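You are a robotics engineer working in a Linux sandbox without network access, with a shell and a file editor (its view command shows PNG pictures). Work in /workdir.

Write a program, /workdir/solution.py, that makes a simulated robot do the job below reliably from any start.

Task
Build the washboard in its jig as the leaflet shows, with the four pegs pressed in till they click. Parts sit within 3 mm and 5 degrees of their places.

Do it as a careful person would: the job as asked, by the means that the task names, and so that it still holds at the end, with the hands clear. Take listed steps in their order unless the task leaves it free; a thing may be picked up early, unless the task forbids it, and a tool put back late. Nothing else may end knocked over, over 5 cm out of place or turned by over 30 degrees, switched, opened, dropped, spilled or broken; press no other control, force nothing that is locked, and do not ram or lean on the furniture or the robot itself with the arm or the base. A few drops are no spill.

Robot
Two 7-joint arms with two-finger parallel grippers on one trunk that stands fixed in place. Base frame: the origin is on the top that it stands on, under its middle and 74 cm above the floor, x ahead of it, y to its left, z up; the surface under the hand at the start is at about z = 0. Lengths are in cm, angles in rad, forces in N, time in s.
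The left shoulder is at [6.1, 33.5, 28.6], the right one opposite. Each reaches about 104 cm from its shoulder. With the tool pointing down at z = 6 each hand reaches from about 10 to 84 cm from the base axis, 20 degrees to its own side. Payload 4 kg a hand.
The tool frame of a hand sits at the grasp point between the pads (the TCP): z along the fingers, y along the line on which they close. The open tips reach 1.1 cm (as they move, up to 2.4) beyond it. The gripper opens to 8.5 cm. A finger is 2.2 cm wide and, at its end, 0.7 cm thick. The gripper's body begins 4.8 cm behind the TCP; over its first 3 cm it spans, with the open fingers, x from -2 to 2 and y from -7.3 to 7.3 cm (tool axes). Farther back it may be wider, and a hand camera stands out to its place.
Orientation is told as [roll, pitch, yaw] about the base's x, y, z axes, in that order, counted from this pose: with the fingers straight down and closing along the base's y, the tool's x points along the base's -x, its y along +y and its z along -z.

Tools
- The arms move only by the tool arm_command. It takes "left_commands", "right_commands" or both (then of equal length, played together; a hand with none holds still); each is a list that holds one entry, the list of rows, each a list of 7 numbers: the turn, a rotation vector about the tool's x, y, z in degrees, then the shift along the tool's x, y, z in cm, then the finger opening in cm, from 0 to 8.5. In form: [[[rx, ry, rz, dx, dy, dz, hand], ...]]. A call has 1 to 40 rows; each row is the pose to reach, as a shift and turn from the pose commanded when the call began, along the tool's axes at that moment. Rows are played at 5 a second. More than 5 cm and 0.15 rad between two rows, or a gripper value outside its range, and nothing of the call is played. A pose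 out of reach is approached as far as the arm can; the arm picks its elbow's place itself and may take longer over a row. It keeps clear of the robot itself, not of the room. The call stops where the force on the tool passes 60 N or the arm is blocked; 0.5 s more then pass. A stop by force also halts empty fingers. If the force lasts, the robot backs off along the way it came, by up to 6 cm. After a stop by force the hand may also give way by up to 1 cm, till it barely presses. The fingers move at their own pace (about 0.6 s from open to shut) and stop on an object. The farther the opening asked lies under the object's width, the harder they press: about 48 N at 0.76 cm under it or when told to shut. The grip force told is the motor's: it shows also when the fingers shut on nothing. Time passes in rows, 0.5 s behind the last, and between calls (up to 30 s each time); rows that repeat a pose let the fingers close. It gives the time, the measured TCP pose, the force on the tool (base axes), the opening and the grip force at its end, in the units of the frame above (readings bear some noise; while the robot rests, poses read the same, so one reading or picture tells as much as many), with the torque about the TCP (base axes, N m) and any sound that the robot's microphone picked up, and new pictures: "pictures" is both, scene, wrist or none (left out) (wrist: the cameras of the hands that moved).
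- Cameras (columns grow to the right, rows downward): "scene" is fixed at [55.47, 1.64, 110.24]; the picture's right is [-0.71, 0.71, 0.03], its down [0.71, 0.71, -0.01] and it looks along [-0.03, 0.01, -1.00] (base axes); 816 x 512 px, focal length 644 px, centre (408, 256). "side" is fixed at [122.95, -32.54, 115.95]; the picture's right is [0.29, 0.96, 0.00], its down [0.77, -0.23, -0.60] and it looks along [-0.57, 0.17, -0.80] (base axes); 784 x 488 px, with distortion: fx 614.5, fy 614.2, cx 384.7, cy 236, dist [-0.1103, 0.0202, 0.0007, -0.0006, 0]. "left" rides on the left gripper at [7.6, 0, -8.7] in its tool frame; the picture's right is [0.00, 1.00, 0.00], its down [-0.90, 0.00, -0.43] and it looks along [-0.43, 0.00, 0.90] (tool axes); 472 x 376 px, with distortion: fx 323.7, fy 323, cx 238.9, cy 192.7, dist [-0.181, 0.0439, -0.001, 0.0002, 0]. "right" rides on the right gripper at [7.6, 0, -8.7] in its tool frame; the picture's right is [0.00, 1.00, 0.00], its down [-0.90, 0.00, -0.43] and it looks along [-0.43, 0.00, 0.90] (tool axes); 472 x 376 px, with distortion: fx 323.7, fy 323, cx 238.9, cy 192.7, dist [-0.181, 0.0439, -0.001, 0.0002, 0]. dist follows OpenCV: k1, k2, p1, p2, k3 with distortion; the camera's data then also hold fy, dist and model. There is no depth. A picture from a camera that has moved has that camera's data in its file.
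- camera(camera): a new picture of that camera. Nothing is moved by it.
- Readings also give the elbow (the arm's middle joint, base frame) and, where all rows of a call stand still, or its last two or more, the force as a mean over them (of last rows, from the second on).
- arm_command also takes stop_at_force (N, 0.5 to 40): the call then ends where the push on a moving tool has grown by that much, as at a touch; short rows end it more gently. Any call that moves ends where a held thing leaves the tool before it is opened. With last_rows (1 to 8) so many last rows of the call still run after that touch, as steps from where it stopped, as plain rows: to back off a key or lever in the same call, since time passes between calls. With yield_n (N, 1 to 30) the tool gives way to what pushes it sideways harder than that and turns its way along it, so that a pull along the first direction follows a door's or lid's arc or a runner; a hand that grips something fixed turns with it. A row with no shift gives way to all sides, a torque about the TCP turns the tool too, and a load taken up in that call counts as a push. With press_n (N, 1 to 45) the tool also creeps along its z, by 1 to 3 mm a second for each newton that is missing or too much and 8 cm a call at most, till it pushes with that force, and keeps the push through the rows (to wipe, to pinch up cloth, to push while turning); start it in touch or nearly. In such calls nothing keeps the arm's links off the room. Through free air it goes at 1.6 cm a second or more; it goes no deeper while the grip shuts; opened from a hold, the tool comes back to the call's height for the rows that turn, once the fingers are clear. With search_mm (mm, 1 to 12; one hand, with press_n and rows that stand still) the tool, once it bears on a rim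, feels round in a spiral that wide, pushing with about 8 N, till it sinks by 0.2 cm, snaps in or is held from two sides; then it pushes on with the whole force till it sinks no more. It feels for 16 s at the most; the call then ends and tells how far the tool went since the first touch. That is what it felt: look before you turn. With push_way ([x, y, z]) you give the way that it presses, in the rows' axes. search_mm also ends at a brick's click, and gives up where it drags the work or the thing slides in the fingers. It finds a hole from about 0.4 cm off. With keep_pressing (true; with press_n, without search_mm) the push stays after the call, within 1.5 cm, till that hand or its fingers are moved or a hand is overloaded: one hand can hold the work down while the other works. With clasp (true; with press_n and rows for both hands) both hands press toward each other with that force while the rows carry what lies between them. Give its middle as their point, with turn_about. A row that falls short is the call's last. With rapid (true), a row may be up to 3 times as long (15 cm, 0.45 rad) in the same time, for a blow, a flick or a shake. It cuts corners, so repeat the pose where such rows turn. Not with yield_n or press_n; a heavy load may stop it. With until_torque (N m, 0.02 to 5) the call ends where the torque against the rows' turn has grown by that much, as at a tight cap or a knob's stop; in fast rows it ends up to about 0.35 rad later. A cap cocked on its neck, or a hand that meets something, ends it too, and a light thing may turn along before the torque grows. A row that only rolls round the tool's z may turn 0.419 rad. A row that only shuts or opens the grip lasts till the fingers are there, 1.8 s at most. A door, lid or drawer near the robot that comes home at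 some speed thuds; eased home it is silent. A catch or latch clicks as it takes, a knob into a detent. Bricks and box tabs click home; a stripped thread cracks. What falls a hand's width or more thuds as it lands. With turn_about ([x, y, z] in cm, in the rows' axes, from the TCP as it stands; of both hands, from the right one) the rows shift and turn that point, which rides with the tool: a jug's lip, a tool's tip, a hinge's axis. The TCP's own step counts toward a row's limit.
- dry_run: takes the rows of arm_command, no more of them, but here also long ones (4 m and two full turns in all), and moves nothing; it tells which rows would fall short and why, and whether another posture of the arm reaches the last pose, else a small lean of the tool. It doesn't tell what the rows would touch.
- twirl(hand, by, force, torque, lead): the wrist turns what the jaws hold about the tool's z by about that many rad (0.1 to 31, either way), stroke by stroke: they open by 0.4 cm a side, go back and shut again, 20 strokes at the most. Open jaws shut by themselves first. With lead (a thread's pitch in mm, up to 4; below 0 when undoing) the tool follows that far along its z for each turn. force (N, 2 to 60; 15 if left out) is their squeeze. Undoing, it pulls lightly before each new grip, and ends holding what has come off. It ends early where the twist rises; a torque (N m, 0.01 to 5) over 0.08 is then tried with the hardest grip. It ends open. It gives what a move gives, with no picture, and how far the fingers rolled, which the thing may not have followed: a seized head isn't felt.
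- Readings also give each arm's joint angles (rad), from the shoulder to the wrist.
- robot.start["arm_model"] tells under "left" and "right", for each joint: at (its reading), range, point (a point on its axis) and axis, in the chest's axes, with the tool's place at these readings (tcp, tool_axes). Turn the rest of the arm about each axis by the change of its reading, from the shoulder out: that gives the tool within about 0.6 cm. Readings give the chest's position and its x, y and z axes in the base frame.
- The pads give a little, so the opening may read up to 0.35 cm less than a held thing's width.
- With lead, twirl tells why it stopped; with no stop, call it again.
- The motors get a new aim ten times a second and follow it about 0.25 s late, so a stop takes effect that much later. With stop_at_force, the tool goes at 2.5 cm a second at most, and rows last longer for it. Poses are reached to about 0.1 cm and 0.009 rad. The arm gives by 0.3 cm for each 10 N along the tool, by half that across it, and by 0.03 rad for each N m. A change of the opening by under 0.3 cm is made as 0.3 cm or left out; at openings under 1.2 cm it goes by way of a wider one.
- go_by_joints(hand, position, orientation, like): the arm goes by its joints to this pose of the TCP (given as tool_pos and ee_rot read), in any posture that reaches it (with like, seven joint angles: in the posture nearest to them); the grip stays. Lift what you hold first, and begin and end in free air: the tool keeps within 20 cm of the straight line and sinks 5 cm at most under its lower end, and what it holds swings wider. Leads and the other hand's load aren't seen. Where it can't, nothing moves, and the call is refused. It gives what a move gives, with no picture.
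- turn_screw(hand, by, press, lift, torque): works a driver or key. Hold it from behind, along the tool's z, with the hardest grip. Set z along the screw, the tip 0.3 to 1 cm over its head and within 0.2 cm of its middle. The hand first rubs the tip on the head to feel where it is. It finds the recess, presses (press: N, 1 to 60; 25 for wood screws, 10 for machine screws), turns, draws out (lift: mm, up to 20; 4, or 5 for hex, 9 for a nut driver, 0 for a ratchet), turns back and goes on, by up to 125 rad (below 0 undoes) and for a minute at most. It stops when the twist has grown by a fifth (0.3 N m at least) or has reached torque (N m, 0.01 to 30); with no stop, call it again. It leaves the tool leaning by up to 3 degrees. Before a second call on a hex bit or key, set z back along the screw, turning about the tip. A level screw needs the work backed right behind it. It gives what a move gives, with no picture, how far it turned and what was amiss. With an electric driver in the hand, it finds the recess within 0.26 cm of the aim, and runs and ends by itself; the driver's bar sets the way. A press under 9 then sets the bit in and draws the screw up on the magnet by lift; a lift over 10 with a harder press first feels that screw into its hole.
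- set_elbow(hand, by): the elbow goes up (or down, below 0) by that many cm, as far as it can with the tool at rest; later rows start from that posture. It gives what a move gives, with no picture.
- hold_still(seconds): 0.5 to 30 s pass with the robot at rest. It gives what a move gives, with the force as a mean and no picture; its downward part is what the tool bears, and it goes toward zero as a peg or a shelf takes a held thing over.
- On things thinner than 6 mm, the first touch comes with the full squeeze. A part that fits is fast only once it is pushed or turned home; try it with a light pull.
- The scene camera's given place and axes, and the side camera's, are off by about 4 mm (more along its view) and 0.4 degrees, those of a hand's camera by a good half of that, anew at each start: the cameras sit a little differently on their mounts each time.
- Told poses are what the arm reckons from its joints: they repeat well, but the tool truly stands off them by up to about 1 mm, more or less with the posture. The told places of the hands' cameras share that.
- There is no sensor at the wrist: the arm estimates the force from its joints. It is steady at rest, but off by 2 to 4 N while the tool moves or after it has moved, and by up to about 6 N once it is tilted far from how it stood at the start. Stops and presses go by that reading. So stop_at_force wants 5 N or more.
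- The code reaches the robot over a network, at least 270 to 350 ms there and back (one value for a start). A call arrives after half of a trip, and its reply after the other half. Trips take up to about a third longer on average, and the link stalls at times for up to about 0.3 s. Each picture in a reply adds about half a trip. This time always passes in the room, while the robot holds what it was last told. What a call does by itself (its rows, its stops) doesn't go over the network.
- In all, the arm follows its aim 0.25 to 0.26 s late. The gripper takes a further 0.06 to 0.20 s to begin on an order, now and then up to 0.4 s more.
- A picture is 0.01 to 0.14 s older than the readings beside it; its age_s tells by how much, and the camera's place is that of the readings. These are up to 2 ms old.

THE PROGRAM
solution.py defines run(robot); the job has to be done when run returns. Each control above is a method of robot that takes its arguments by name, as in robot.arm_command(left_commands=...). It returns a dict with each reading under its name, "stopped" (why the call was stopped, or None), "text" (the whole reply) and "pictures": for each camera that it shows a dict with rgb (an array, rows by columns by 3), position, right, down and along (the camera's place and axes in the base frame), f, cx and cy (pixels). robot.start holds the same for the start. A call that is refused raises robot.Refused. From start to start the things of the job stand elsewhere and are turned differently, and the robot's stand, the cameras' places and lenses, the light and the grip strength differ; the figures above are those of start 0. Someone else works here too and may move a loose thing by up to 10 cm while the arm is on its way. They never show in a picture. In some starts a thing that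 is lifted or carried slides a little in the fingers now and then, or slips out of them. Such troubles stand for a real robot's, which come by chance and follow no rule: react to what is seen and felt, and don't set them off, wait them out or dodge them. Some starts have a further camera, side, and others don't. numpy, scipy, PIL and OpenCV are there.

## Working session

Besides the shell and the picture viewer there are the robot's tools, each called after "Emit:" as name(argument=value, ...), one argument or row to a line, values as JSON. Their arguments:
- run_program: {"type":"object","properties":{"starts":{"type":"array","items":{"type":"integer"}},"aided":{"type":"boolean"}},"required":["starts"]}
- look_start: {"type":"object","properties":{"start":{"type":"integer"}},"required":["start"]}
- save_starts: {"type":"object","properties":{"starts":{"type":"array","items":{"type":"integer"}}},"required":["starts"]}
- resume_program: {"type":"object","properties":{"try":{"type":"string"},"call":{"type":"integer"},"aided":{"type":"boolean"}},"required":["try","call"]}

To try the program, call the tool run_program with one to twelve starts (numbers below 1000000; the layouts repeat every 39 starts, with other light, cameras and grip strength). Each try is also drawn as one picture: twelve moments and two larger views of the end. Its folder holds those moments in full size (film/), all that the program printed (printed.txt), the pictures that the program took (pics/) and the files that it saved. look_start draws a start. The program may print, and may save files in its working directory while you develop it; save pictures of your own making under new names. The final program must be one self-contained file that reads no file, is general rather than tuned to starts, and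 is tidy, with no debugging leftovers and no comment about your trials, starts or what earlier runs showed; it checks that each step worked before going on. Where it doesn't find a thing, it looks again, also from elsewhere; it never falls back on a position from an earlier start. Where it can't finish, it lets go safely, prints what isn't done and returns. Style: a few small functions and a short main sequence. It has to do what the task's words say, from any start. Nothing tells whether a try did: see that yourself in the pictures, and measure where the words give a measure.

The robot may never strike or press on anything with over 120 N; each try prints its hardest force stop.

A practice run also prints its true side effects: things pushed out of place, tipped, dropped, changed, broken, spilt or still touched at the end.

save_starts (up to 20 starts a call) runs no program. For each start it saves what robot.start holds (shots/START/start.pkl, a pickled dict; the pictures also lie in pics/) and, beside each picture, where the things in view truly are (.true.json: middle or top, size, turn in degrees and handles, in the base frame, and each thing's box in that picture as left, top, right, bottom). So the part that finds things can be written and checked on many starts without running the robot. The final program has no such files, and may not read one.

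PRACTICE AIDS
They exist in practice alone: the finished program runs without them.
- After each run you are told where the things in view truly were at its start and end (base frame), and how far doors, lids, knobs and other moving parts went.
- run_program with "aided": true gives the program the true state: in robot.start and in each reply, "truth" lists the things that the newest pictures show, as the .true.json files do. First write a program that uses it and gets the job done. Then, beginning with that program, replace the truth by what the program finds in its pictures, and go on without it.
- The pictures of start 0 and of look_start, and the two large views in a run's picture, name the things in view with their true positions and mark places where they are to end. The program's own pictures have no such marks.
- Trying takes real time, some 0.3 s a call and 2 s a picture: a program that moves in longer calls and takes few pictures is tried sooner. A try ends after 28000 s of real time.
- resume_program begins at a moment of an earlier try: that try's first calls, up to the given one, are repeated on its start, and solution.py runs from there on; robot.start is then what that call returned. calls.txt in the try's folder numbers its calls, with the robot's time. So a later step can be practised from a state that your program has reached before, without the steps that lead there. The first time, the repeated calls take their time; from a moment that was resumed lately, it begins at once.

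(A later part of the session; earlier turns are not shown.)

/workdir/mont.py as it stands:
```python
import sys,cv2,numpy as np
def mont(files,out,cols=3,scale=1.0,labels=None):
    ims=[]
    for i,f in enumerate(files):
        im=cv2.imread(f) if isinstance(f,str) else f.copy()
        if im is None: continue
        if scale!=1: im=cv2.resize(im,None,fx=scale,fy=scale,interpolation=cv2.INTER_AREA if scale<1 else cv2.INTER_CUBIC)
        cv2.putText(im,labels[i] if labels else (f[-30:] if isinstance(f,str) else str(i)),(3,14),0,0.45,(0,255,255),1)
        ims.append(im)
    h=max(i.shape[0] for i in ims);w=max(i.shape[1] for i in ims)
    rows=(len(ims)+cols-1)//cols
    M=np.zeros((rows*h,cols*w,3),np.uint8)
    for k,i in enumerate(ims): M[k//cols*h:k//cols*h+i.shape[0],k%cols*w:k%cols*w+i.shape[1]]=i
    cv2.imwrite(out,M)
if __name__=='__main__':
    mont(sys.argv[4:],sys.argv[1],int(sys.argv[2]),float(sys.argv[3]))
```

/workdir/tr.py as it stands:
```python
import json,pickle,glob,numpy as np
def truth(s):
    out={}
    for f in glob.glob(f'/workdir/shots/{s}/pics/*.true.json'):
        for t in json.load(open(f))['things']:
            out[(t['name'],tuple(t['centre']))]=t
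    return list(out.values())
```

```bash
cd /workdir && cat src/70_work.py
```

```text
# ---------------------------------------------------------------- planning a move

SPARE = 1.2                                        # how much wider than a part the fingers are beside it
EITHER_WAY = [np.eye(4), turn(z=np.pi)]
FEET = {"leg": 1.0, "rail": RAIL_END, "peg": PEG_HALF, **dict.fromkeys(BOARDS, BOARD_HALF_HEIGHT)}   # below the origin

# How to move a part: the pose that it is taken to have, the tool's pose in its frame, the openings of the fingers
# on it and beside it, and its turn in the seat.
Plan = namedtuple("Plan", "part pose arm grasp openings way")


class Seat:
    """A place for a part.

    supports are the things that bear it, and where() gives its pose on them; it may be let go at
    any of the turns of that pose. It goes in by depth, and meets the supports at spots along its x.
    """

    def __init__(self, kind, supports, where, turns, depth, spots=(0,)):
        self.kind, self.supports, self.where, self.turns, self.depth = kind, supports, where, turns, depth
        self.spots = spots
        self.feet = np.array([(x, 0, -FEET[kind]) for x in spots])


def grasp_set(width, ways, spare=SPARE):
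    """From pairs of a pose of the finger tips and what speaks against it: tool poses, costs and the openings."""
    tips, costs = map(np.array, zip(*ways))
    return tips @ shift(z=-tip_reach(width)), costs + 0.6 * (SPARE - spare), (width, width + spare)


def from_above(z, tilts=(0, -0.25, 0.25), x=0.0, cost=0.0):
    return [(shift(x, z=z) @ way @ DOWN @ turn(y=tilt), cost + abs(tilt)) for way, tilt in product(EITHER_WAY, tilts)]


def aslant(about, slants, spins, depths, sides=(0,), cost=0.0):
    """The finger tips by depths beyond the origin of a frame, with the hand at slants in degrees to its z."""
    return [(about @ spin @ turn(y=slant) @ DOWN @ shift(side, z=depth) @ way,
             cost + 0.3 * min(slant, 0.5) + 0.7 * (max(depths) - depth) + 0.5 * abs(side))
            for slant, spin, depth, side, way in product(np.radians(slants), spins, depths, sides, EITHER_WAY)]


LYING = (45, 60, 75, 90, 105)
ASIDE = (0, -0.35, 0.35, -0.7, 0.7)
BY_ITS_FACES = grasp_set(0.6, from_above(BOARD_HALF_HEIGHT - 3.4))
BY_ITS_EDGES = [way for z, slant in product((0, -2, -4), (60, 75, 90, 105))    # a corner of each tip passes its mid-plane
                for way in aslant(shift(0, 1.1 * abs(np.cos(np.radians(slant))), z), [slant], [AROUND[6]],
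                                  (0.9, 0.6, 0.35, 0.19), cost=1 - 0.05 * z)]
BY_ITS_SIDES = [way for x, z in product((0, -2, 2, -4, 4), (-0.6, -0.3, 0, 0.3))
                for way in from_above(z, (0, -0.25, 0.25, -0.5, 0.5), x, 0.1 * abs(x) + z + 0.6)]
BY_ITS_BODY = [way for z in (2.5, 0.5, 4.5) for way in aslant(shift(z=z), LYING, AROUND[::6], (0.9, 0.5, 0.1), cost=1.5 + 0.1 * abs(z - 2.5))]
BY_ITS_HEAD = aslant(shift(z=0.45), (0, 30, *LYING, 120, 135, 150, 165), AROUND, (0.75, 0.5, 0.3), ASIDE)
BY_HEAD_AND_TIP = [way for spin, skew in product(AROUND, np.radians([0, -35, 35, -55, 55]))
                   for way in aslant(spin @ turn(np.pi / 2) @ turn(z=skew), [0], [np.eye(4)], (0.75, 0.5, 0.3), ASIDE, 1 + abs(skew))]
GRASPS = {
    "leg": [grasp_set(3.2, BY_ITS_SIDES, spare) for spare in (SPARE, 0.5)],
    "rail": [grasp_set(2.4, from_above(RAIL_END - 5.6)), *(grasp_set(2.4, BY_ITS_BODY, spare) for spare in (SPARE, 0.5))],
    "head board": [BY_ITS_FACES, *(grasp_set(5.9, BY_ITS_EDGES, spare) for spare in (SPARE, 0.5))],
    "ribbed panel": [BY_ITS_FACES],
    "peg": [grasp_set(width, ways, spare) for width, ways in ((1.9, BY_ITS_HEAD), (2.3, BY_HEAD_AND_TIP)) for spare in (SPARE, 0.35)],
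}


def strain(bench, arm, part, poses, openings, rise):
    """For tool poses at a part: below 0 if the arm is easy there and that much higher, infinite if it cannot be there."""
    room, free, higher = np.zeros(len(poses)), np.full(len(poses), 0.2), poses.copy()
    higher[:, 2, 3] += rise
    able = (poses[:, 2, 2] < 0.05) & (np.abs(poses[:, 2, 1]) < 0.45)
    if able.any():
        room[able] = np.minimum(arm.posture(poses[able])[3], arm.posture(higher[able])[3])
    able = room > 0
    for opening in openings:
        if able.any():
            free[able] = np.minimum(free[able], arm.clearance(poses[able], opening, bench.solids(arm, part)))
            able &= free > 0.02
    return np.where(able, arm.across(poses) - np.minimum(room, 0.5) - free, np.inf)


def awkwardness(bench, arm, part, seat, tools):
    """For the tool at each turn of a seat: a cost for a poor view of it, and for letting go above it."""
    cost = 0.9 * np.sqrt(np.array(seat.turns)[:, 2, 3]) + 0.6 * np.maximum(-tools[:, 2, 0], 0) * bool(seat.supports)
    if seat.kind == "rail" and seat.supports:
        foot, boxes = apply(seat.where(), [(x, 0, -4.5) for x in (-1.3, 1.3)]), bench.boxes(part)
        cost += [hidden(eye + 2 * UP, foot, boxes).mean() for eye in (tools @ arm.camera)[:, :3, 3]]
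    return cost


def plan(bench, parts, seat, arms=None):
    """The best plan to bring one of the parts to the seat; None if there is no way."""
    goals, rises = seat.where() @ np.array(seat.turns), seat.depth + 1 - np.array(seat.turns)[:, 2, 3]
    flips = [np.eye(4)] + [turn(*np.pi * axis) for axis in np.eye(3) if seat.kind in BOARDS and parts[0].fallen]
    best, least = None, np.inf
    for (grasps, costs, openings), part, flip, arm in product(GRASPS[seat.kind], parts, flips, arms or bench.arms):
        if costs.min() - 1.4 >= least:
            continue
        pose = part.pose @ flip
        taking = costs + strain(bench, arm, part, pose @ grasps, openings, 4)
        taking += sum(np.abs((pose @ grasps - tool) * [1, 1, 1, 0.2]).max((1, 2)) < 0.2 for tool in bench.tried)
        for k in np.argsort(taking)[:np.isfinite(taking).sum()]:
            if taking[k] - 0.7 >= least:
                break
            tools = goals @ grasps[k]
            total = taking[k] + strain(bench, arm, part, tools, openings, rises)
            if total.min() < least:
                total += awkwardness(bench, arm, part, seat, tools)
            j = total.argmin()
            ends = shift(z=4) @ pose @ grasps[k], shift(z=rises[j]) @ tools[j]
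            load = placed(inv(grasps[k]), part.shape.boxes)
            if (total[j] < least and route(arm, *ends, bench.solids(arm, part), openings[1], load, [0.5])
                    and route(arm, bench.lookout(arm, 0), ends[0], bench.solids(arm), openings[1], [], [0.5])):
                best, least = Plan(part, pose, arm, grasps[k], openings, seat.turns[j]), total[j]
    return best


# ---------------------------------------------------------------- taking a part


def not_there(bench, part):
    bench.refuted.append(Thing(part.kind, part.pose))
    return Stuck(f"the {part.kind} is not where it was", part)


def right_way_up(bench, rail):
    """The pose of a fallen rail that has its z toward the end with the hole."""
    def likely(pose):
        hole = Thing("hole", pose @ shift(z=RAIL_END))
        if abs(pose[2, 2]) > 0.8:
            return pose[2, 2]
        views = bench.look_closely(bench.arms, hole.pose[:3, 3], 17, rail, facing=pose[:3, 2])
        return fit(views, hole, (0.15, 0.15, 0.1, 0.01, 0.01, 0.01), bench.boxes(), reaches=(4, 2, 2))[1] or 0.45

    return max([rail.pose, rail.pose @ turn(y=np.pi)], key=likely)


def look_at_part(bench, part, seat):
    """Measure a loose part from near, if may be with the hand as it is to take it."""
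    rough = None if part.fallen else plan(bench, [part], seat)
    if part.kind == "peg":
        views = bench.look_closely(bench.arms, head_of(part.pose), 17, part)
        pose, support = peg_at(views, head_of(part.pose), bench.boxes(part)) if views else (None, 0)
    elif rough:
        pose, support = best_fit(bench.look_over(rough.arm, rough.pose @ rough.grasp, 9), part, bench.boxes(part))
    else:
        pose, support = best_fit(bench.look_closely(bench.arms, part.pose[:3, 3], 23, part), part, bench.boxes(part))
    if support < (0.47 if part.kind == "peg" else 0.35):
        raise not_there(bench, part)
    part.pose = pose
    if part.kind == "rail" and part.fallen:
        part.pose = right_way_up(bench, part)


def grip(bench, choice):
    """Close the fingers on the part."""
    part, arm, grasp = choice.part, choice.arm, choice.grasp
    part.pose, arm.width = choice.pose, choice.openings[0]
    bench.tried.append(part.pose @ grasp)
    arm.set_opening(choice.openings[1])
    bench.travel(arm, arm.raised(part.pose @ grasp, 3 if part.kind == "peg" else 7))
    if not bench.measure([arm.look()], part, (0.5, 0.5, 0.003, 0.001, 0.001, 0.03), frame(part.pose[:3, 3])):
        raise Stuck(f"the {part.kind} has moved", part)
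    take = part.pose @ grasp
    if not arm.feel(take, 10, step=0.4):
        if distance(arm.pose, take) > 0.6:
            raise Stuck(f"the fingers met something beside the {part.kind}")
        arm.play([shift(z=0.1) @ take])
    arm.set_opening(0)
    if abs(arm.gap - arm.width + 0.1) > 0.3:
        raise Stuck(f"the fingers missed the {part.kind}")
    square = untwist(inv(arm.pose) @ take) * [1, 0, 1, 0, 1, 0]     # the pads centre the part and set it square
    arm.load, arm.hold, part.source = part, twist(square) @ inv(grasp), part.pose


def pick(bench, choice):
    """Take the part and lift it clear of its holder."""
    part, arm = choice.part, choice.arm
    grip(bench, choice)
    bench.measure_load(arm, 1 if part.fallen else (2, 1, 0.05, 1, 0.05, 1))
    low, height = arm.aim, part.pose[2, 3]
    if not (arm.feel(shift(z=4) @ low, 30, step=0.5) and load_seen(bench, arm) and part.pose[2, 3] > height + 2.5):
        arm.feel(low, 8, step=0.3)
        release(arm)
        raise Stuck(f"the {part.kind} did not come up with the hand")


def load_seen(bench, arm):
    """Measure the load, if need be again from higher up; True if a picture bears it out."""
    for _ in range(2):
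        if bench.measure_load(arm):
            return True
        arm.go(arm.raised(arm.aim, 2))
    return bench.measure_load(arm)


def release(arm):
    arm.load = None
    arm.set_opening(arm.width + SPARE)
    arm.go(arm.raised(arm.aim, 6))


def set_down(bench, arm, pose):
    """Set the load down on something flat, at this pose."""
    bench.travel(arm, arm.raised(pose @ inv(arm.hold), 3.5))
    bench.measure_load(arm)
    if arm.feel(shift(z=1) @ pose @ inv(arm.hold), 8, step=0.4):
        arm.feel(shift(z=-0.1) @ pose @ inv(arm.hold), 6)
    arm.load.fallen = True
    release(arm)


RESTS = {"leg": (1, np.eye(4), [np.eye(4)]), "rail": (RAIL_END, np.eye(4), EITHER_WAY),   # height, lie, and turns as good
         "peg": (PEG_HEAD, turn(y=np.pi / 2), AROUND)}


def resting_places(bench, part):
    """Seats for the part on the free part of the leg tray, those with most room around them first."""
    for tray in bench.all("leg tray") if part.kind in RESTS else []:
        height, lie, spins = RESTS[part.kind]
        places = np.array([shift(x, y, TRAY_TOP + height) @ yaw for x, y, yaw in product((0, -6, 6, -12, 12), (0, -3, 3), AROUND[::2])])
        points = np.array([apply(place @ lie, box_points(part.shape.boxes)) for place in places])
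        room = gaps(apply(tray.pose, points), 0, bench.boxes(part, tray), 5) * (np.abs(points) < (19, 7, 99)).all((1, 2))
        turns = [shift(z=drop) @ lie @ spin for drop, spin in product((0, 0.35, 0.7), spins)]
        for place in tray.pose @ places[np.argsort(-room, kind="stable")[:min(24, np.sum(room > 1))]]:
            yield Seat(part.kind, [], place.copy, turns, 1)


def lay_out(bench, part, seat):
    """Set the part down so that a hand can take it to the seat; True if there was a way to."""
    lying = part.pose
    for rest in resting_places(bench, part):
        choice = plan(bench, [part], rest)
        part.pose = rest.where() @ rest.turns[0]
        onward = choice and plan(bench, [part], seat)
        part.pose = lying
        if onward:
            pick(bench, choice)
            set_down(bench, choice.arm, rest.where() @ choice.way)
            return True
    return False


def hand_over(bench, part, seat):
    """Have one hand take a lying board and hold it out upright to the other; gives the other's plan, if there is a way."""
    lying = part.pose
    for (z, x), (giver, taker) in product(product((20, 25, 30), (58, 50)), (bench.arms, bench.arms[::-1])):
        place = level(x, 0, z, np.pi * (giver.shoulder[1] < 0))
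        giving = plan(bench, [part], Seat(part.kind, [], place.copy, [turn(z=yaw) for yaw in (0, -0.4, 0.4)], 1), [giver])
        part.pose = place @ giving.way if giving else lying
        taking = giving and plan(bench, [part], seat, [taker])
        part.pose = lying
        if taking:
            pick(bench, giving)
            bench.travel(giver, place @ giving.way @ inv(giver.hold))
            bench.measure_load(giver)
            grip(bench, taking._replace(pose=part.pose @ inv(place @ giving.way) @ taking.pose))
            giver.load, part.source = None, giving.pose
            giver.set_opening(giver.width + SPARE)
            giver.go(giver.aim @ shift(z=-8))
            return taking
    return None


def ways_out(bench, part):
    """Level shifts that give a lying part more room for a hand, the best first."""
    middle, points, boxes = part.pose[:3, 3], box_points(part.boxes()), bench.boxes(part)
    points[:, 2] = points[:, 2].min() + 0.6
    shifts = np.array([length * way[:3, 0] for length, way in product((2, 4, 6, 9, 12), AROUND)])
    rooms = np.array([gaps(points + share * shifts[:, None], 0, boxes, 3) for share in np.linspace(0, 1, 7)])
    overhead = gaps((middle + 10 * UP + np.r_[shifts, [0 * UP]])[:, None], 0, boxes, 10)
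    inward = norm(middle - bench.all("jig")[0].pose[:3, 3]) - norm(middle + shifts - bench.all("jig")[0].pose[:3, 3], axis=1)
    gains = rooms[-1] - rooms[0] + 0.4 * (overhead[:-1] - overhead[-1]) + 0.03 * inward - 0.1 * norm(shifts, axis=1)
    gains[rooms.min(0) < rooms[0] - 0.2] = 0
    return shifts[np.argsort(-gains)[:np.sum(gains > 0)]]


def drag(bench, part):
    """Slide a lying part clear of what hems it in, with the shut fingers pressed on it; True if there was a way to."""
    if part.kind == "peg" or np.ptp(box_points(part.boxes())[:, 2]) > 7:
        return False
    thickness = {"leg": 1.0, "rail": 1.2}.get(part.kind, 0.3)
    poses = frame(part.pose[:3, 3] + (thickness + tip_reach(0)) * UP) @ np.array(AROUND) @ DOWN
    for by, arm in product(ways_out(bench, part)[:12], sorted(bench.arms, key=lambda arm: norm(arm.shoulder - part.pose[:3, 3]))):
        strains = np.max([strain(bench, arm, part, frame(share * by) @ poses, [0], 4) for share in (0, 0.5, 1)], axis=0)
        if np.isfinite(strains.min()):
            arm.opening, start = 0, poses[strains.argmin()]
            bench.travel(arm, arm.raised(start, 3))
            if arm.feel(shift(z=-1) @ start, 6):
                raise not_there(bench, part)
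            arm.play([arm.aim] * 5 + line(arm.aim, frame(by) @ arm.aim, 0.65), press_n=8)
            part.pose, part.fallen = frame(by) @ part.pose, True
            arm.go(arm.raised(arm.aim, 6))
            return True
    return False


def fetch(bench, seat):
    """Pick up a part for the seat, one that has fallen first; gives the plan for it."""
    parts = sorted(bench.all(seat.kind, False), key=lambda part: not part.fallen)
    if len(parts) > 1 and not parts[0].fallen:
        handiest = plan(bench, parts, seat)
        parts.sort(key=lambda part: not (handiest and part is handiest.part))
    for part in parts:
        for tries in range(4):
            look_at_part(bench, part, seat)
            choice = plan(bench, [part], seat)
            if choice:
                pick(bench, choice)
                return choice
            choice = part.kind == "head board" and part.fallen and hand_over(bench, part, seat)
            if choice:
                return choice
            if tries == 3 or not (lay_out(bench, part, seat) or drag(bench, part)):
                break
    raise Stuck(f"there is no {seat.kind} that a hand can take to its place")


# ---------------------------------------------------------------- seating a part


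def measure_supports(bench, arm, seat, tool):
    """Measure what bears the seat, with the hand as it is to come there, else from where it can be seen."""
    spots = sorted(apply(seat.where(), seat.feet), key=lambda spot: norm(spot - arm.aim[:3, 3]))
    upright, height = tool[2, 2] < -0.8, seat.depth + (5 if seat.kind == "rail" else 3)
    if upright:
        shifts = [(spot - apply(tool, (4, 0, 0))) * [1, 1, 0] for spot in spots] if len(seat.supports) > 1 else [0 * UP]
        views = [view for by in shifts for view in bench.look_over(arm, frame(by) @ tool, height)]
        if all([bench.measure(views, support) for support in seat.supports]):
            return
    views = [view for spot in spots for view in bench.look_closely([arm], spot + seat.depth * UP, 17, *seat.supports)]
    if not all([bench.measure(views, support) for support in seat.supports]):
        raise Stuck(f"what is to bear the {seat.kind} is not where it was")


def height_in(seat, arm):
    """How far the load is above its place, at the foot where it is highest."""
    return (apply(arm.pose @ arm.hold, seat.feet) - apply(seat.where(), seat.feet))[:, 2].max()


def lower(bench, arm, seat, height, force, step):
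    """Feel straight down till the load is at this height above its place; True if it got there."""
    beyond_it = 0.45 if seat.kind == "peg" else 0.1      # a peg has to be pushed, and the arm gives
    arm.feel(shift(z=height - beyond_it - height_in(seat, arm)) @ arm.aim, force, step)
    bench.measure_load(arm)
    return height_in(seat, arm) < height + 0.3


def ease_home(bench, arm, seat):
    """Push a load that sticks in its seat while it is moved a little to and fro; True if it went home."""
    nudges = [shift(x, y) for x, y in ((0, 0), (0, 0.2), (0, -0.2), (0.2, 0), (-0.2, 0), (0, 0))]
    rows = [seat.where() @ nudge @ inv(seat.where()) @ arm.aim for nudge in nudges for _ in range(4)]
    arm.play(rows, press_n=18, push_way=(-arm.aim[2, :3]).tolist())
    bench.measure_load(arm)
    return height_in(seat, arm) < 0.2


def pecks(seat, ring):
    """Small changes of a seat's pose to try in turn: none, then those on a ring."""
    pitch = ring * 0.1
    shifts = [shift(pitch * np.cos(angle), pitch * np.sin(angle)) for angle in np.linspace(0, 2 * np.pi, 4 * ring + 3)[1:]]
    turns = [turn(z=side * 2 * pitch / np.ptp(seat.spots)) for side in (-1, 1) if len(seat.spots) > 1]
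    return [np.eye(4), *turns, *shifts] if ring else [np.eye(4)] * 2


def insert(bench, arm, seat, way):
    """Lower the load into its seat; if it catches, lift it and try again, later on a little to one side."""
    def tool(height, peck=np.eye(4)):
        return shift(z=height - end) @ seat.where() @ peck @ way @ inv(arm.hold)

    def goes_in():
        if not lower(bench, arm, seat, entry, 14 if seat.kind == "peg" else 8, 0.1):
            return False
        return not entry or lower(bench, arm, seat, end, 18, 0.3) or (not end and ease_home(bench, arm, seat))

    entry, end = max(0, seat.depth - (2.5 if seat.kind in BOARDS else 0.5)), way[2, 3]
    for ring in (0, 1, 2):
        if seat.supports:
            measure_supports(bench, arm, seat, tool(0))
        bench.measure_load(arm)
        bench.travel(arm, arm.raised(tool(seat.depth), 2.5))
        if not load_seen(bench, arm):
            raise Stuck(f"the {seat.kind} has turned in the hand")
        for peck in pecks(seat, ring):
            arm.settle(tool(seat.depth + 0.25, peck), apply(arm.hold, seat.feet))
            if goes_in():
                return
            arm.go(shift(z=seat.depth + 0.8 - height_in(seat, arm)) @ arm.aim, step=1)
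    raise Stuck(f"the {seat.kind} does not go into its place")


def sits(bench, arms, part, seat, views=()):
    """Look whether the part sits in the seat, and if so count it as built."""
    before, spread = part.pose, (0.05 if part.kind in BOARDS else 0.3, 0.3, 0.3, 0.01, 0.015, 0.05)
    part.pose = seat.where()
    top = part.pose[:3, 3] + FEET[part.kind] * UP
    seen = bench.measure(views, part, spread) or bench.measure(bench.look_closely(arms, top, 20, part), part, spread)
    off = inv(seat.where()) @ part.pose
    part.built = seen and norm(apply(off, seat.feet) - seat.feet, axis=1).max() < 0.33 and abs(heading(off)) < 0.09
    part.pose = seat.where() @ level(*off[:2, 3], 0, heading(off)) if part.built else part.pose if seen else before
    return part.built


def bring(bench, seat):
    """Bring a loose part into the seat; gives the arm that holds it there."""
    bench.hints = [Thing(seat.kind, shift(z=share * seat.depth) @ seat.where()) for share in (0, 0.5, 1)]
    choice = fetch(bench, seat)
    insert(bench, choice.arm, seat, choice.way)
    return choice.arm


def built_in(bench, seat):
    return next((part for part in bench.all(seat.kind, True) if distance(part.pose, seat.where()) < 2), None)


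def put_in(bench, seat):
    """Fill the seat, unless a part has slipped into it, and see that the part sits; gives the part."""
    for part in bench.all(seat.kind, False):
        if distance(part.pose, seat.where()) < 1 and sits(bench, bench.arms, part, seat):
            return part
    arm = bring(bench, seat)
    part = arm.load
    release(arm)
    part.pose, part.fallen = seat.where(), True
    if not sits(bench, [arm], part, seat, bench.look_over(arm, arm.aim, 3)):
        raise Stuck(f"the {part.kind} does not sit in its place", part)
    return part
```

```bash
cd /workdir && cat t_pegnear2.py; cat ckpt.py; cat v/pn2.txt; ls -la v/pegnear2* v/pegset.pkl; ps aux | grep -E "pegnear|for v" | head; cat lg.sh build.sh
```

```text
"""variants of peg_at against the truth. usage: t_pegnear2.py VARIANT"""
from ckpt import *
from multiprocessing import Pool
S=pickle.load(open('v/pegset.pkl','rb'))
def make(gain=1,local=0,wrgb=.3):
  def peg_at(views, near, boxes):
    def resting(pictures, pose, freedom, reaches):
        spread = freedom * np.array([0.4, 0.4, 0.4, 0.2, 0.2, 0.001])
        pose = at_rest(fit(pictures, Thing("peg", pose), spread, boxes, reaches=reaches, play=0.05)[0], boxes)
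        spread = freedom * np.array([0.4, 0.4, 0.001, 0.001, 0.001, 0.15])
        return fit(pictures, Thing("peg", pose), spread, boxes, frame(head_of(pose)), reaches=reaches[-3:], play=0.05)
    def rated(pose):
        pose, support = resting(views, pose, 0.3, (2.5, 2, 2))
        return pose, (1-wrgb) * stands_out(plum, Thing("peg", pose), boxes) + wrgb * support
    plum = [view.in_tint(*PEG_TINT) for view in views]
    hard = [view.in_tint(PLUM,0.12/gain) for view in views]
    slants = [(0, 0), (np.pi, 0), *((np.pi / 2, k * np.pi / 6) for k in range(12)), *((2.2, k * np.pi / 4) for k in range(8))]
    look = Look(0, np.maximum(near[2] + np.array([-1, 0, 1]), 0.6), 1, HEAD_CUES)
    best=best_of([rated(resting(hard, peg_pose(spot[:3, 3], *way), 1, (8, 5, 3, 2, 2))[0]) for spot, _ in scan(views, look, near, (2.5, 2.5), [], 1) for way in slants])
    for _ in range(local):
        start=best[0];about=frame(apply(start,-.8*UP))
        ch=[*(frame(.2*w[:3,0]) for w in AROUND[::4]),*(about@turn(z=a)@inv(about) for a in (-.2,.2))]
        best=best_of([best,*(rated(c@start) for c in ch)])
        if best[0] is start: break
    return best
  return peg_at
VAR=dict(src=make(),local=make(local=3),g2=make(2),g2local=make(2,3),g3=make(3))
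def job(i):
    s=S[i];V=[loadview(s['d'],n) for n in s['views']];t=time.time();p,sup=VAR[sys.argv[1]](V,s['near'],s['boxes']) if V else (np.eye(4),0);return i,p,sup,time.time()-t
if __name__=='__main__':
    I=[i for i,s in enumerate(S) if s['down'] is None and (s['old'][1]<.8 or i%8==0)]
    with Pool(2) as P: R=P.map(job,I,1)
    pickle.dump(R,open('v/pegnear2_%s.pkl'%sys.argv[1],'wb'));print(len(I),'time %.1f'%np.mean([r[3] for r in R]))
"""dev: a Bench from a checkpoint of a logged run"""
from showfit import *
import re
def bench_at(d,n):
    st=pickle.load(open(f'{d}/ck{n:03d}.pkl','rb'));s=int(d.split('start')[1]);b=Bench(Fake(s))
    vars(b).update(st.get('bench',{}))
    for k in('refuted','hints'): setattr(b,k,[Thing(*x) for x in getattr(b,k)])
    for k,x in st['things']:
        t=Thing(k,x['pose']);vars(t).update(x);b.things.append(t)
    for a,x in zip(b.arms,st['arms']):
        vars(a).update(x);a.load=None if x['load'] is None else b.things[x['load']]
    return b
def surveys(d):
    """(checkpoint, first view number) of each survey"""
    L=open(d+'/log.txt').read().split('\n');out=[]
    for i,l in enumerate(L):
        if l.startswith('#### survey'):
            ck=int(L[i-1].split()[2]);V=[]
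            for m in L[i+1:]:
                if m.startswith('####'): break
                x=re.search(r'views \[([\d, ]+)\]',m)
                if x and (v:=eval(x[1])) not in V: V.append(v)
            out.append((ck,V))
    return out
-rw-r--r-- 1 agent agent 3501543 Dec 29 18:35 v/pegset.pkl
agent    12582  0.0  0.0   4320  2668 ?        S    18:36   0:00 grep -E pegnear|for v
#!/bin/bash
# lg.sh RUN_startS 'sedrange' [width]: log without set_elbow lines and plain free moves (MOVES=1 keeps them)
sed -n "$2" /workdir/runs/$1/log.txt | grep -v set_elbow | if [ -n "$MOVES" ]; then cat; else grep -vE "^  t[0-9]+ [lr] .*q7=[-0-9.]* *$"; fi | sed 's/err\[[^]]*\]//; s/q3=.*q7=[-0-9.]*//; s/stopped in row \([0-9]*\) ([a-z]* hand): the force on the tool changed.*/TOUCH \1/; s/views \[[^]]*\]//; s/ T\[[^]]*\]//; s/.stop_at_force.: /sf/; s/, .push_way.*}//; s/  */ /g' | cut -c1-${3:-170}
#!/bin/bash
cd /workdir; cat src/[0-9]*.py "$@" > solution.py; python3 -m py_compile solution.py && wc -l solution.pyls: cannot access 'v/pegnear2*': No such file or directory
```

```bash
cd /workdir; cat dev/log.py
```

```text
# ======== DEV HOOKS
import pickle as _pk, os as _os
_print=print;_LOG=open('log.txt','w')
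def print(*a,**k):
    _print(*a,file=_LOG,flush=True)
    if not str(a[0]).startswith((' ','==','##')): _print(*a)
np.set_printoptions(precision=2,suppress=True,linewidth=200)
_N=[0]; _B=[None]
def _s(T):
    u=untwist(T); return '[%.2f %.2f %.2f | %.1f %.1f %.1f]'%(*u[:3],*np.degrees(u[3:]))
def _t(T):
    l,y=lean_and_yaw(T); return '[%.2f %.2f %.2f | lean %.1f %.1f yaw %.1f]'%(*T[:3,3],*np.degrees(l[:2]),np.degrees(y))
_play=Arm.play
def _logplay(self,poses,**o):
    try: ok=_play(self,poses,**o)
    except Stuck as e: ok=e
    r=self.reply;h=self.hand
    ex=[l for l in r['text'].split('\n') if not l.startswith(('left_','right_','time','chest','left joints allow','right joints allow','stops so'))]
    e=untwist(inv(poses[-1])@self.pose)
    print('  t%.0f %s n%d %s err[%.2f %.2f %.2f|%.1f %.1f %.1f] F%s T%s gap %.2f/%.0f q3=%.1f q7=%.1f'%(r['time'],h[0],len(poses),_t(self.pose),*e[:3],*np.degrees(e[3:]),r[h+'_contact_force'],r[h+'_ft_torque'],self.gap,r[h+'_grasp_force'],r[h+'_joint angles'][2],r[h+'_joint angles'][6]),o or '',' | '.join(ex)[:400])
    if isinstance(ok,Stuck): raise ok
    return ok
Arm.play=_logplay
_look=Arm.look
def _loglook(self,*a,**k):
    v=_look(self,*a,**k);_N[0]+=1;v.n=_N[0];v.saved=1
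    _pk.dump(dict(pic=v.pic,mount=inv(v.told)@v.pose,tool=v.tool,fingers=v.fingers,hand=self.hand),open('view%03d.pkl'%v.n,'wb'))
    return v
Arm.look=_loglook
_vinit=View.__init__
def _loginit(self,picture,*a,**k):
    _vinit(self,picture,*a,**k);self.pic=picture
View.__init__=_loginit
_F=[0]
_FITS=[];_QUIET=[0];_INH=[0]
_ml=Bench.measure_load
def _logml(self,*a,**k):
    _INH[0]=1
    try: return _ml(self,*a,**k)
    finally: _INH[0]=0
Bench.measure_load=_logml

class _Counted:
    def __init__(s,robot,n=0): s._r=robot;s.n=n;s.start=robot.start;s.Refused=robot.Refused
    def __getattr__(s,k):
        f=getattr(s._r,k)
        def g(*a,**kw):
            s.n+=1;r=f(*a,**kw)
            if k in('set_elbow','go_by_joints'): h=kw['hand'];print('  t%.0f'%r['time'],k,h,'q3=%.2f'%r[h+'_joint angles'][2],r[h+'_tool_pos'],r[h+'_elbow'],r['stopped'],' | '.join(l for l in r['text'].split('\n') if not l.startswith(('left_','right_','time','chest')))[:200])
            return r
        return g
def checkpoint(bench):
    r=bench.robot
    def strip(o): return {k:v for k,v in vars(o).items() if k not in('robot','arms','shape')}
    things=[(t.kind,strip(t)) for t in bench.things]
    st=dict(things=things,arms=[{**strip(a),'reply':{k:v for k,v in a.reply.items() if k not in('pictures','truth')},'load':bench.things.index(a.load) if a.load else None} for a in bench.arms],n=r.n,bench=dict(tried=bench.tried,leads=bench.leads,refuted=[(t.kind,t.pose) for t in bench.refuted],hints=[(t.kind,t.pose) for t in bench.hints]))
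    _pk.dump(st,open('ck%03d.pkl'%r.n,'wb'));print('== checkpoint',r.n,[t.kind for t in bench.things if t.built][-1:])
def restore(robot,st):
    b=Bench.__new__(Bench);b.robot=_Counted(robot,st['n']);b.things=[];b.arms=[];b.leads={};b.refuted=[];b.hints=[];b.tried=[];vars(b).update(st.get('bench',{}))
    for k in('refuted','hints'): setattr(b,k,[Thing(*x) for x in getattr(b,k)])
    for k,d in st['things']:
        t=Thing(k,d['pose']);vars(t).update(d);b.things.append(t)
    for d in st['arms']:
        a=Arm.__new__(Arm);a.width=0;vars(a).update(d);a.robot=b.robot;a.load=None if d['load'] is None else b.things[d['load']];b.arms.append(a)
    return b

_Bi=Bench.__init__
def _binit(self,robot): _Bi(self,_Counted(robot))
Bench.__init__=_binit
def _ck(name):
    f=globals()[name]
    def g(bench,*a,**k):
        checkpoint(bench);print('####',name,*[x.kind for x in a if hasattr(x,'kind')][:1]);return f(bench,*a,**k)
    globals()[name]=g
for _n in ('put_in','start_peg','press','survey'): _ck(_n)
def _quiet(name):
    f=globals()[name]
    def g(*a,**k):
        _QUIET[0]+=1
        try: return f(*a,**k)
        finally: _QUIET[0]-=1
    globals()[name]=g
_fit=fit
def fit(views,thing,*a,**k):
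    r=_fit(views,thing,*a,**k)
    if not _QUIET[0]: _note(views,thing,*r,a[1],None,a[0],'PLAIN')
    return r
_quiet('confirm');_quiet('refit');_quiet('best_fit');_quiet('peg_at')
def _note(views,thing,pose,sup,boxes,pivot,spread,tag=''):
    if _QUIET[0]: return
    pv=thing.pose if pivot is None else pivot;_F[0]+=1
    print('    fit#%d %s%s %s views %s sup %.2f -> %s delta %s'%(_F[0],thing.kind,' INHAND' if _INH[0] else '',tag,[getattr(v,'n',0) for v in views],sup,_s(pose),_s(inv(pv)@pose@inv(thing.pose)@pv)))
    _FITS.append(dict(views=[getattr(v,'n',0) for v in views],kind=thing.kind,prior=thing.pose,pose=pose,sup=sup,spread=spread,boxes=list(boxes),pivot=pivot,fallen=thing.fallen))
    with open('fits.pkl','ab') as f: _pk.dump(_FITS[-1],f)
_refit=refit;_best=best_fit;_peg_at=peg_at;_confirm=confirm
def refit(views,thing,spread,boxes,pivot=None,starts=()):
    r=_refit(views,thing,spread,boxes,pivot,starts);_note(views,thing,*r,boxes,pivot,spread);return r
def best_fit(views,thing,boxes):
    r=_best(views,thing,boxes);_note(views,thing,*r,boxes,None,None,'BEST');return r
def peg_at(views,head,boxes):
    r=_peg_at(views,head,boxes);_note(views,Thing('peg',frame(head)),*r,boxes,None,None,'AT %s axis %s'%(head,r[0][:3,2]));return r
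def confirm(views,guesses,known,count):
    r=_confirm(views,guesses,known,count)
    for t in r: print('  FOUND',t.kind,'fallen'*t.fallen,_s(t.pose),'axis',t.pose[:3,2],'score/odds',[(round(float(s),2),round(float(o),2)) for o,g,s in guesses if g is t])
    if len(r)<count and guesses: print('  NOTFOUND',guesses[0][1].kind,count-len(r),'views',[getattr(v,'n',0) for v in views])
    return r
_survey=survey
def survey(bench):
    _survey(bench)
    for a in bench.arms: print('  mount',untwist(a.mount)*[1,1,1,1e3,1e3,1e3])
_settle=Arm.settle
def _logsettle(self,pose,tips):
    _settle(self,pose,tips);print('    settled miss',(apply(self.pose,tips)-apply(pose,tips))[[0,-1]].ravel(),'feet',apply(self.pose,tips)[[0,-1]].ravel())
Arm.settle=_logsettle
def _hs(seat,arm): return (apply(arm.pose@arm.hold,seat.feet)-apply(seat.where(),seat.feet))[:,2]
_lower=lower;_ease=ease_home
def lower(bench,arm,seat,height,*a):
    r=_lower(bench,arm,seat,height,*a);print('    LOWER',seat.kind,'to %.2f'%height,r,'heights',_hs(seat,arm));return r
def ease_home(bench,arm,seat):
    r=_ease(bench,arm,seat);print('    EASE',seat.kind,r,'heights',_hs(seat,arm));return r
_pick=pick
def pick(bench,c):
    print('    PICK',c.part.kind,c.arm.hand,'slant %.0f w%.1f'%(np.degrees(np.arccos(np.clip(-c.grasp[2,2],-1,1))),c.openings[1]),_s(c.pose),_t(c.pose@c.grasp));return _pick(bench,c)
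_set_down=set_down
def set_down(bench,arm,pose):
    print('    SETDOWN',arm.load.kind,_s(pose));return _set_down(bench,arm,pose)
_drag=drag
def drag(bench,part):
    p=part.pose;checkpoint(bench);r=_drag(bench,part);print('    DRAG',part.kind,r,_s(p),'by',(part.pose-p)[:3,3]);return r
_rwu=right_way_up
def right_way_up(bench,rail):
    r=_rwu(bench,rail);print('    WAYUP axis',r[:3,2]);return r
import traceback as _tb
_run=run
def run(robot):
    try: _run(robot)
    except Exception as e:
        print('  '+_tb.format_exc());print('CRASH',repr(e)[:150])
```

```bash
cd /workdir && ./lg.sh 030_start92 '1,75p' 200 | head -70; cat offline.py showfit.py | head -70; ls runs/030_start92 | head -30
```

```text
 t15 go_by_joints left q3=0.06 [41.97, 35.99, 40.0] [10.68, 33.7, 70.4] None 
 t20 go_by_joints right q3=0.06 [42.0, -35.93, 40.0] [10.6, -33.7, 70.4] None 
== checkpoint 6 []
#### survey
 FOUND leg [48.80 4.48 2.07 | -1.3 -1.5 132.5] axis [-0.03 -0.01 1. ] score/odds [(2.49, 1.5)]
 FOUND leg [53.62 8.86 1.94 | -0.4 -1.3 132.1] axis [-0.01 -0.01 1. ] score/odds [(2.5, 1.5)]
 FOUND jig [41.64 -5.12 0.01 | 0.0 -0.0 135.0] axis [ 0. -0. 1.] score/odds [(2.94, 1.76)]
 FOUND head board [23.44 21.92 7.29 | 1.2 2.3 134.4] axis [0.03 0.02 1. ] score/odds [(3.59, 2.16)]
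 FOUND leaflet [25.95 -22.22 0.00 | 0.0 0.0 129.0] axis [0. 0. 1.] score/odds [(3.82, 2.29)]
 FOUND rail [65.30 -28.24 9.40 | 0.0 -0.0 136.1] axis [ 0. -0. 1.] score/odds [(4.18, 2.51)]
 FOUND rail [74.33 -19.21 9.40 | -0.1 0.1 135.0] axis [-0. 0. 1.] score/odds [(3.99, 2.39)]
 FOUND rail [69.82 -23.74 9.40 | -0.1 0.2 135.7] axis [-0. 0. 1.] score/odds [(3.85, 2.31)]
 FOUND rail [60.80 -32.79 9.41 | -0.1 0.1 135.5] axis [-0. 0. 1.] score/odds [(3.6, 2.16)]
 FOUND ribbed panel [0.10 29.87 7.28 | -0.4 0.4 163.9] axis [-0. 0.01 1. ] score/odds [(2.41, 2.41)]
 FOUND rail tray [65.31 -23.79 -0.00 | -0.0 -0.0 135.1] axis [-0. -0. 1.] score/odds [(3.69, 3.69)]
 NOTFOUND panel tray 1 
 FOUND leg tray [51.27 6.73 -0.01 | -0.0 -0.0 -47.8] axis [0. 0. 1.] score/odds [(3.75, 3.75)]
 mount [ 0.16 0.13 0.42 4. -3.55 -2.94]
 mount [ 0.27 0.04 0.76 2.25 -0.6 2.29]
== checkpoint 37 []
#### put_in leg
 fit#1 leg BEST sup 0.93 -> [53.68 8.99 1.83 | -0.2 0.1 132.2] delta [0.05 -0.13 -0.12 | 1.1 0.3 0.0]
 PICK leg left slant 0 w4.4 [53.68 8.99 1.83 | -0.2 0.1 132.2] [53.68 8.99 3.48 | lean -0.1 -0.1 yaw 132.2]
 fit#2 leg sup 0.94 -> [53.69 8.99 1.83 | -0.2 0.1 132.2] delta [0.00 0.00 -0.00 | -0.0 -0.0 0.0]
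 t134 l n18 [53.64 8.95 3.47 | lean -0.1 0.1 yaw 132.3] F[-0.5, 0.3, -1.1] gap 4.44/0 {sf10} 
 fit#3 leg INHAND sup 0.70 -> [53.63 8.88 1.81 | -0.1 0.2 132.0] delta [-0.02 -0.01 -0.00 | 0.0 -0.0 0.2]
 t138 l n8 [53.72 9.01 7.51 | lean -0.2 0.0 yaw 131.8] F[-0.9, -0.2, -2.3] gap 3.20/42 {sf30} 
 fit#4 leg INHAND sup 0.63 -> [53.59 8.92 5.70 | -0.3 0.4 132.1] delta [0.04 0.01 -0.09 | 0.0 0.2 0.1]
 fit#5 jig sup 0.88 -> [41.65 -5.10 0.00 | 0.0 -0.0 134.9] delta [-0.00 -0.02 -0.00 | 0.0 -0.0 -0.1]
 fit#6 leg INHAND sup 0.61 -> [38.72 -8.01 6.26 | 0.3 -0.0 135.1] delta [-0.03 -0.01 0.05 | -0.0 -0.3 -0.1]
 fit#7 leg INHAND sup 0.70 -> [41.47 -5.12 5.70 | 0.5 -0.1 135.1] delta [-0.00 0.00 0.03 | -0.0 -0.2 0.0]
 settled miss [ 0. -0. 0.05 -0.01 -0.02 0.04] feet [ 52.24 -15.74 2.51 31.06 5.51 2.49]
 t155 l n10 [41.74 -5.07 4.23 | lean -0.2 -0.0 yaw 134.8] F[-0.6, -0.6, -2.1] gap 3.20/42 {sf8} 
 fit#8 leg INHAND sup 0.70 -> [41.64 -5.15 2.51 | 0.2 0.2 134.9] delta [-0.01 0.00 0.01 | -0.0 -0.0 -0.0]
 LOWER leg to 0.70 True heights [0.51 0.54]
"""dev helpers: the program's code in a namespace + fake robot from saved starts"""
import sys,pickle,numpy as np,cv2,glob,os,time
exec(''.join(open(f).read() for f in sorted(glob.glob('/workdir/src/[0-9]*.py'))))
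from tr import truth
from mont import mont
np.set_printoptions(precision=2,suppress=True,linewidth=200)
class Fake:
    Refused=Exception
    def __init__(s,n): s.start=pickle.load(open(f'/workdir/shots/{n%39}/start.pkl','rb'))
NAMES={'washboard jig':'jig','washboard leg':'leg','washboard rail':'rail','washboard leaflet':'leaflet','rail board':'rail tray','leg board':'leg tray'}
def true_poses(s):
    out=[]
    for t in truth(s%39):
        k=NAMES.get(t['name'],t['name']);c=list(t['centre'])
        if k in('jig','leaflet','rail tray','leg tray','panel board','pen pot'): c[2]=0
        out.append((k,level(*c,np.radians(t['yaw'])),t))
    return out
def bgr(im): return np.clip(im,0,255).astype(np.uint8)[:,:,::-1].copy()
def survey_views(d,tag='survey',mounts=None):
    V=[]
    for r in pickle.load(open(d+'/survey.pkl','rb')):
        if tag in (None,r['tag']):
            v=View(r['pic'],mounts[r['hand']] if mounts else np.eye(4),r['tool'],placed(r['tool'],finger_boxes(r['gap'])));v.hand=r['hand'];v.pic=r['pic'];V.append(v)
    return V
def calib(views,things,others=[],verbose=False):
    x=np.zeros(6+3*len(things))
    def poses(x): return [t.pose@level(*x[6+3*k:8+3*k],0,x[8+3*k]) for k,t in enumerate(things)]
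    for reaches in ((6,4),(3,2),(2,2)):
        P=poses(x)
        for v in views: v.pose=v.told@twist(x[:6])
        items=[(v,k,sighting(v,t,P[k],[b for o in things+others if o is not t for b in o.boxes()])) for v in views for k,t in enumerate(things)]
        items=[i for i in items if len(i[2][1])>10]
        def pf(x):
            M=twist(x[:6]);P=poses(x)
            return [inv(v.told@M)@P[k] for v,k,_ in items]
        x,sup=align([i[2] for i in items],pf,[.25]*3+[.005]*3+[.3,.3,.03]*len(things),x,reaches)
    return x,sup
import sys,pickle,numpy as np,cv2,glob,os
from offline import *
def loadview(d,n):
    r=pickle.load(open(f'{d}/view{n:03d}.pkl','rb'));v=View(r['pic'],r['mount'],r['tool'],r['fingers']);v.pic=r['pic'];v.n=n;v.hand=r.get('hand');return v
def loadfits(d):
    F=[]
    with open(d+'/fits.pkl','rb') as f:
        while 1:
            try: x=pickle.load(f)
            except EOFError: return F
            F+=x if isinstance(x,list) else [x]
def rundir(a):
    r,s=a.split('/') if '/' in a else (a,'*')
    return glob.glob(f'/workdir/runs/{r}_start{s}')[0]
def draw(v,items,z=2,im=None,crop=None):
    if im is None: im=cv2.resize(bgr(v.pic['rgb']),None,fx=z,fy=z,interpolation=cv2.INTER_CUBIC)
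    P=[]
    for th,pose,boxes in items:
        _,e=sighting(v,th,pose,boxes)
        if not len(e): continue
        uv,n,w=nearest_edges(v,e,inv(v.pose)@pose,2);p=v.pixels(apply(pose,e[:,0]));P.append(p)
        for a,b,c in zip(p,uv,w):
            cv2.circle(im,tuple(((a+.5)*z*16-8).astype(int)),20,(0,255,0) if np.linalg.norm(a-b)<.8 and c>.2 else (255,0,255),-1,cv2.LINE_AA,4)
    if crop and P:
        P=np.concatenate(P);c=((P.min(0)+P.max(0))/2*z).astype(int);h=crop//2
        c=np.clip(c,h,np.array(im.shape[1::-1])-h);im=im[c[1]-h:c[1]+h,c[0]-h:c[0]+h]
    return im
if __name__=='__main__':
    # showfit.py zoom crop RUN/START:fit[+fit][@viewindex] ...
    z=float(sys.argv[1]);crop=int(sys.argv[2]);ims=[];L=[]
    for a in sys.argv[3:]:
        r,f=a.split(':');d=rundir(r);F=loadfits(d);f,_,vi=f.partition('@')
        fs=[F[int(k)-1] for k in f.split('+')]
calls.txt
ck006.pkl
ck037.pkl
ck073.pkl
ck114.pkl
ck154.pkl
ck195.pkl
ck234.pkl
ck270.pkl
ck286.pkl
ck291.pkl
ck296.pkl
ck301.pkl
ck306.pkl
film
film.png
fits.pkl
log.txt
pics
printed.txt
solution.py
view001.pkl
view002.pkl
view003.pkl
view004.pkl
view005.pkl
view006.pkl
view007.pkl
view008.pkl
view009.pkl
```

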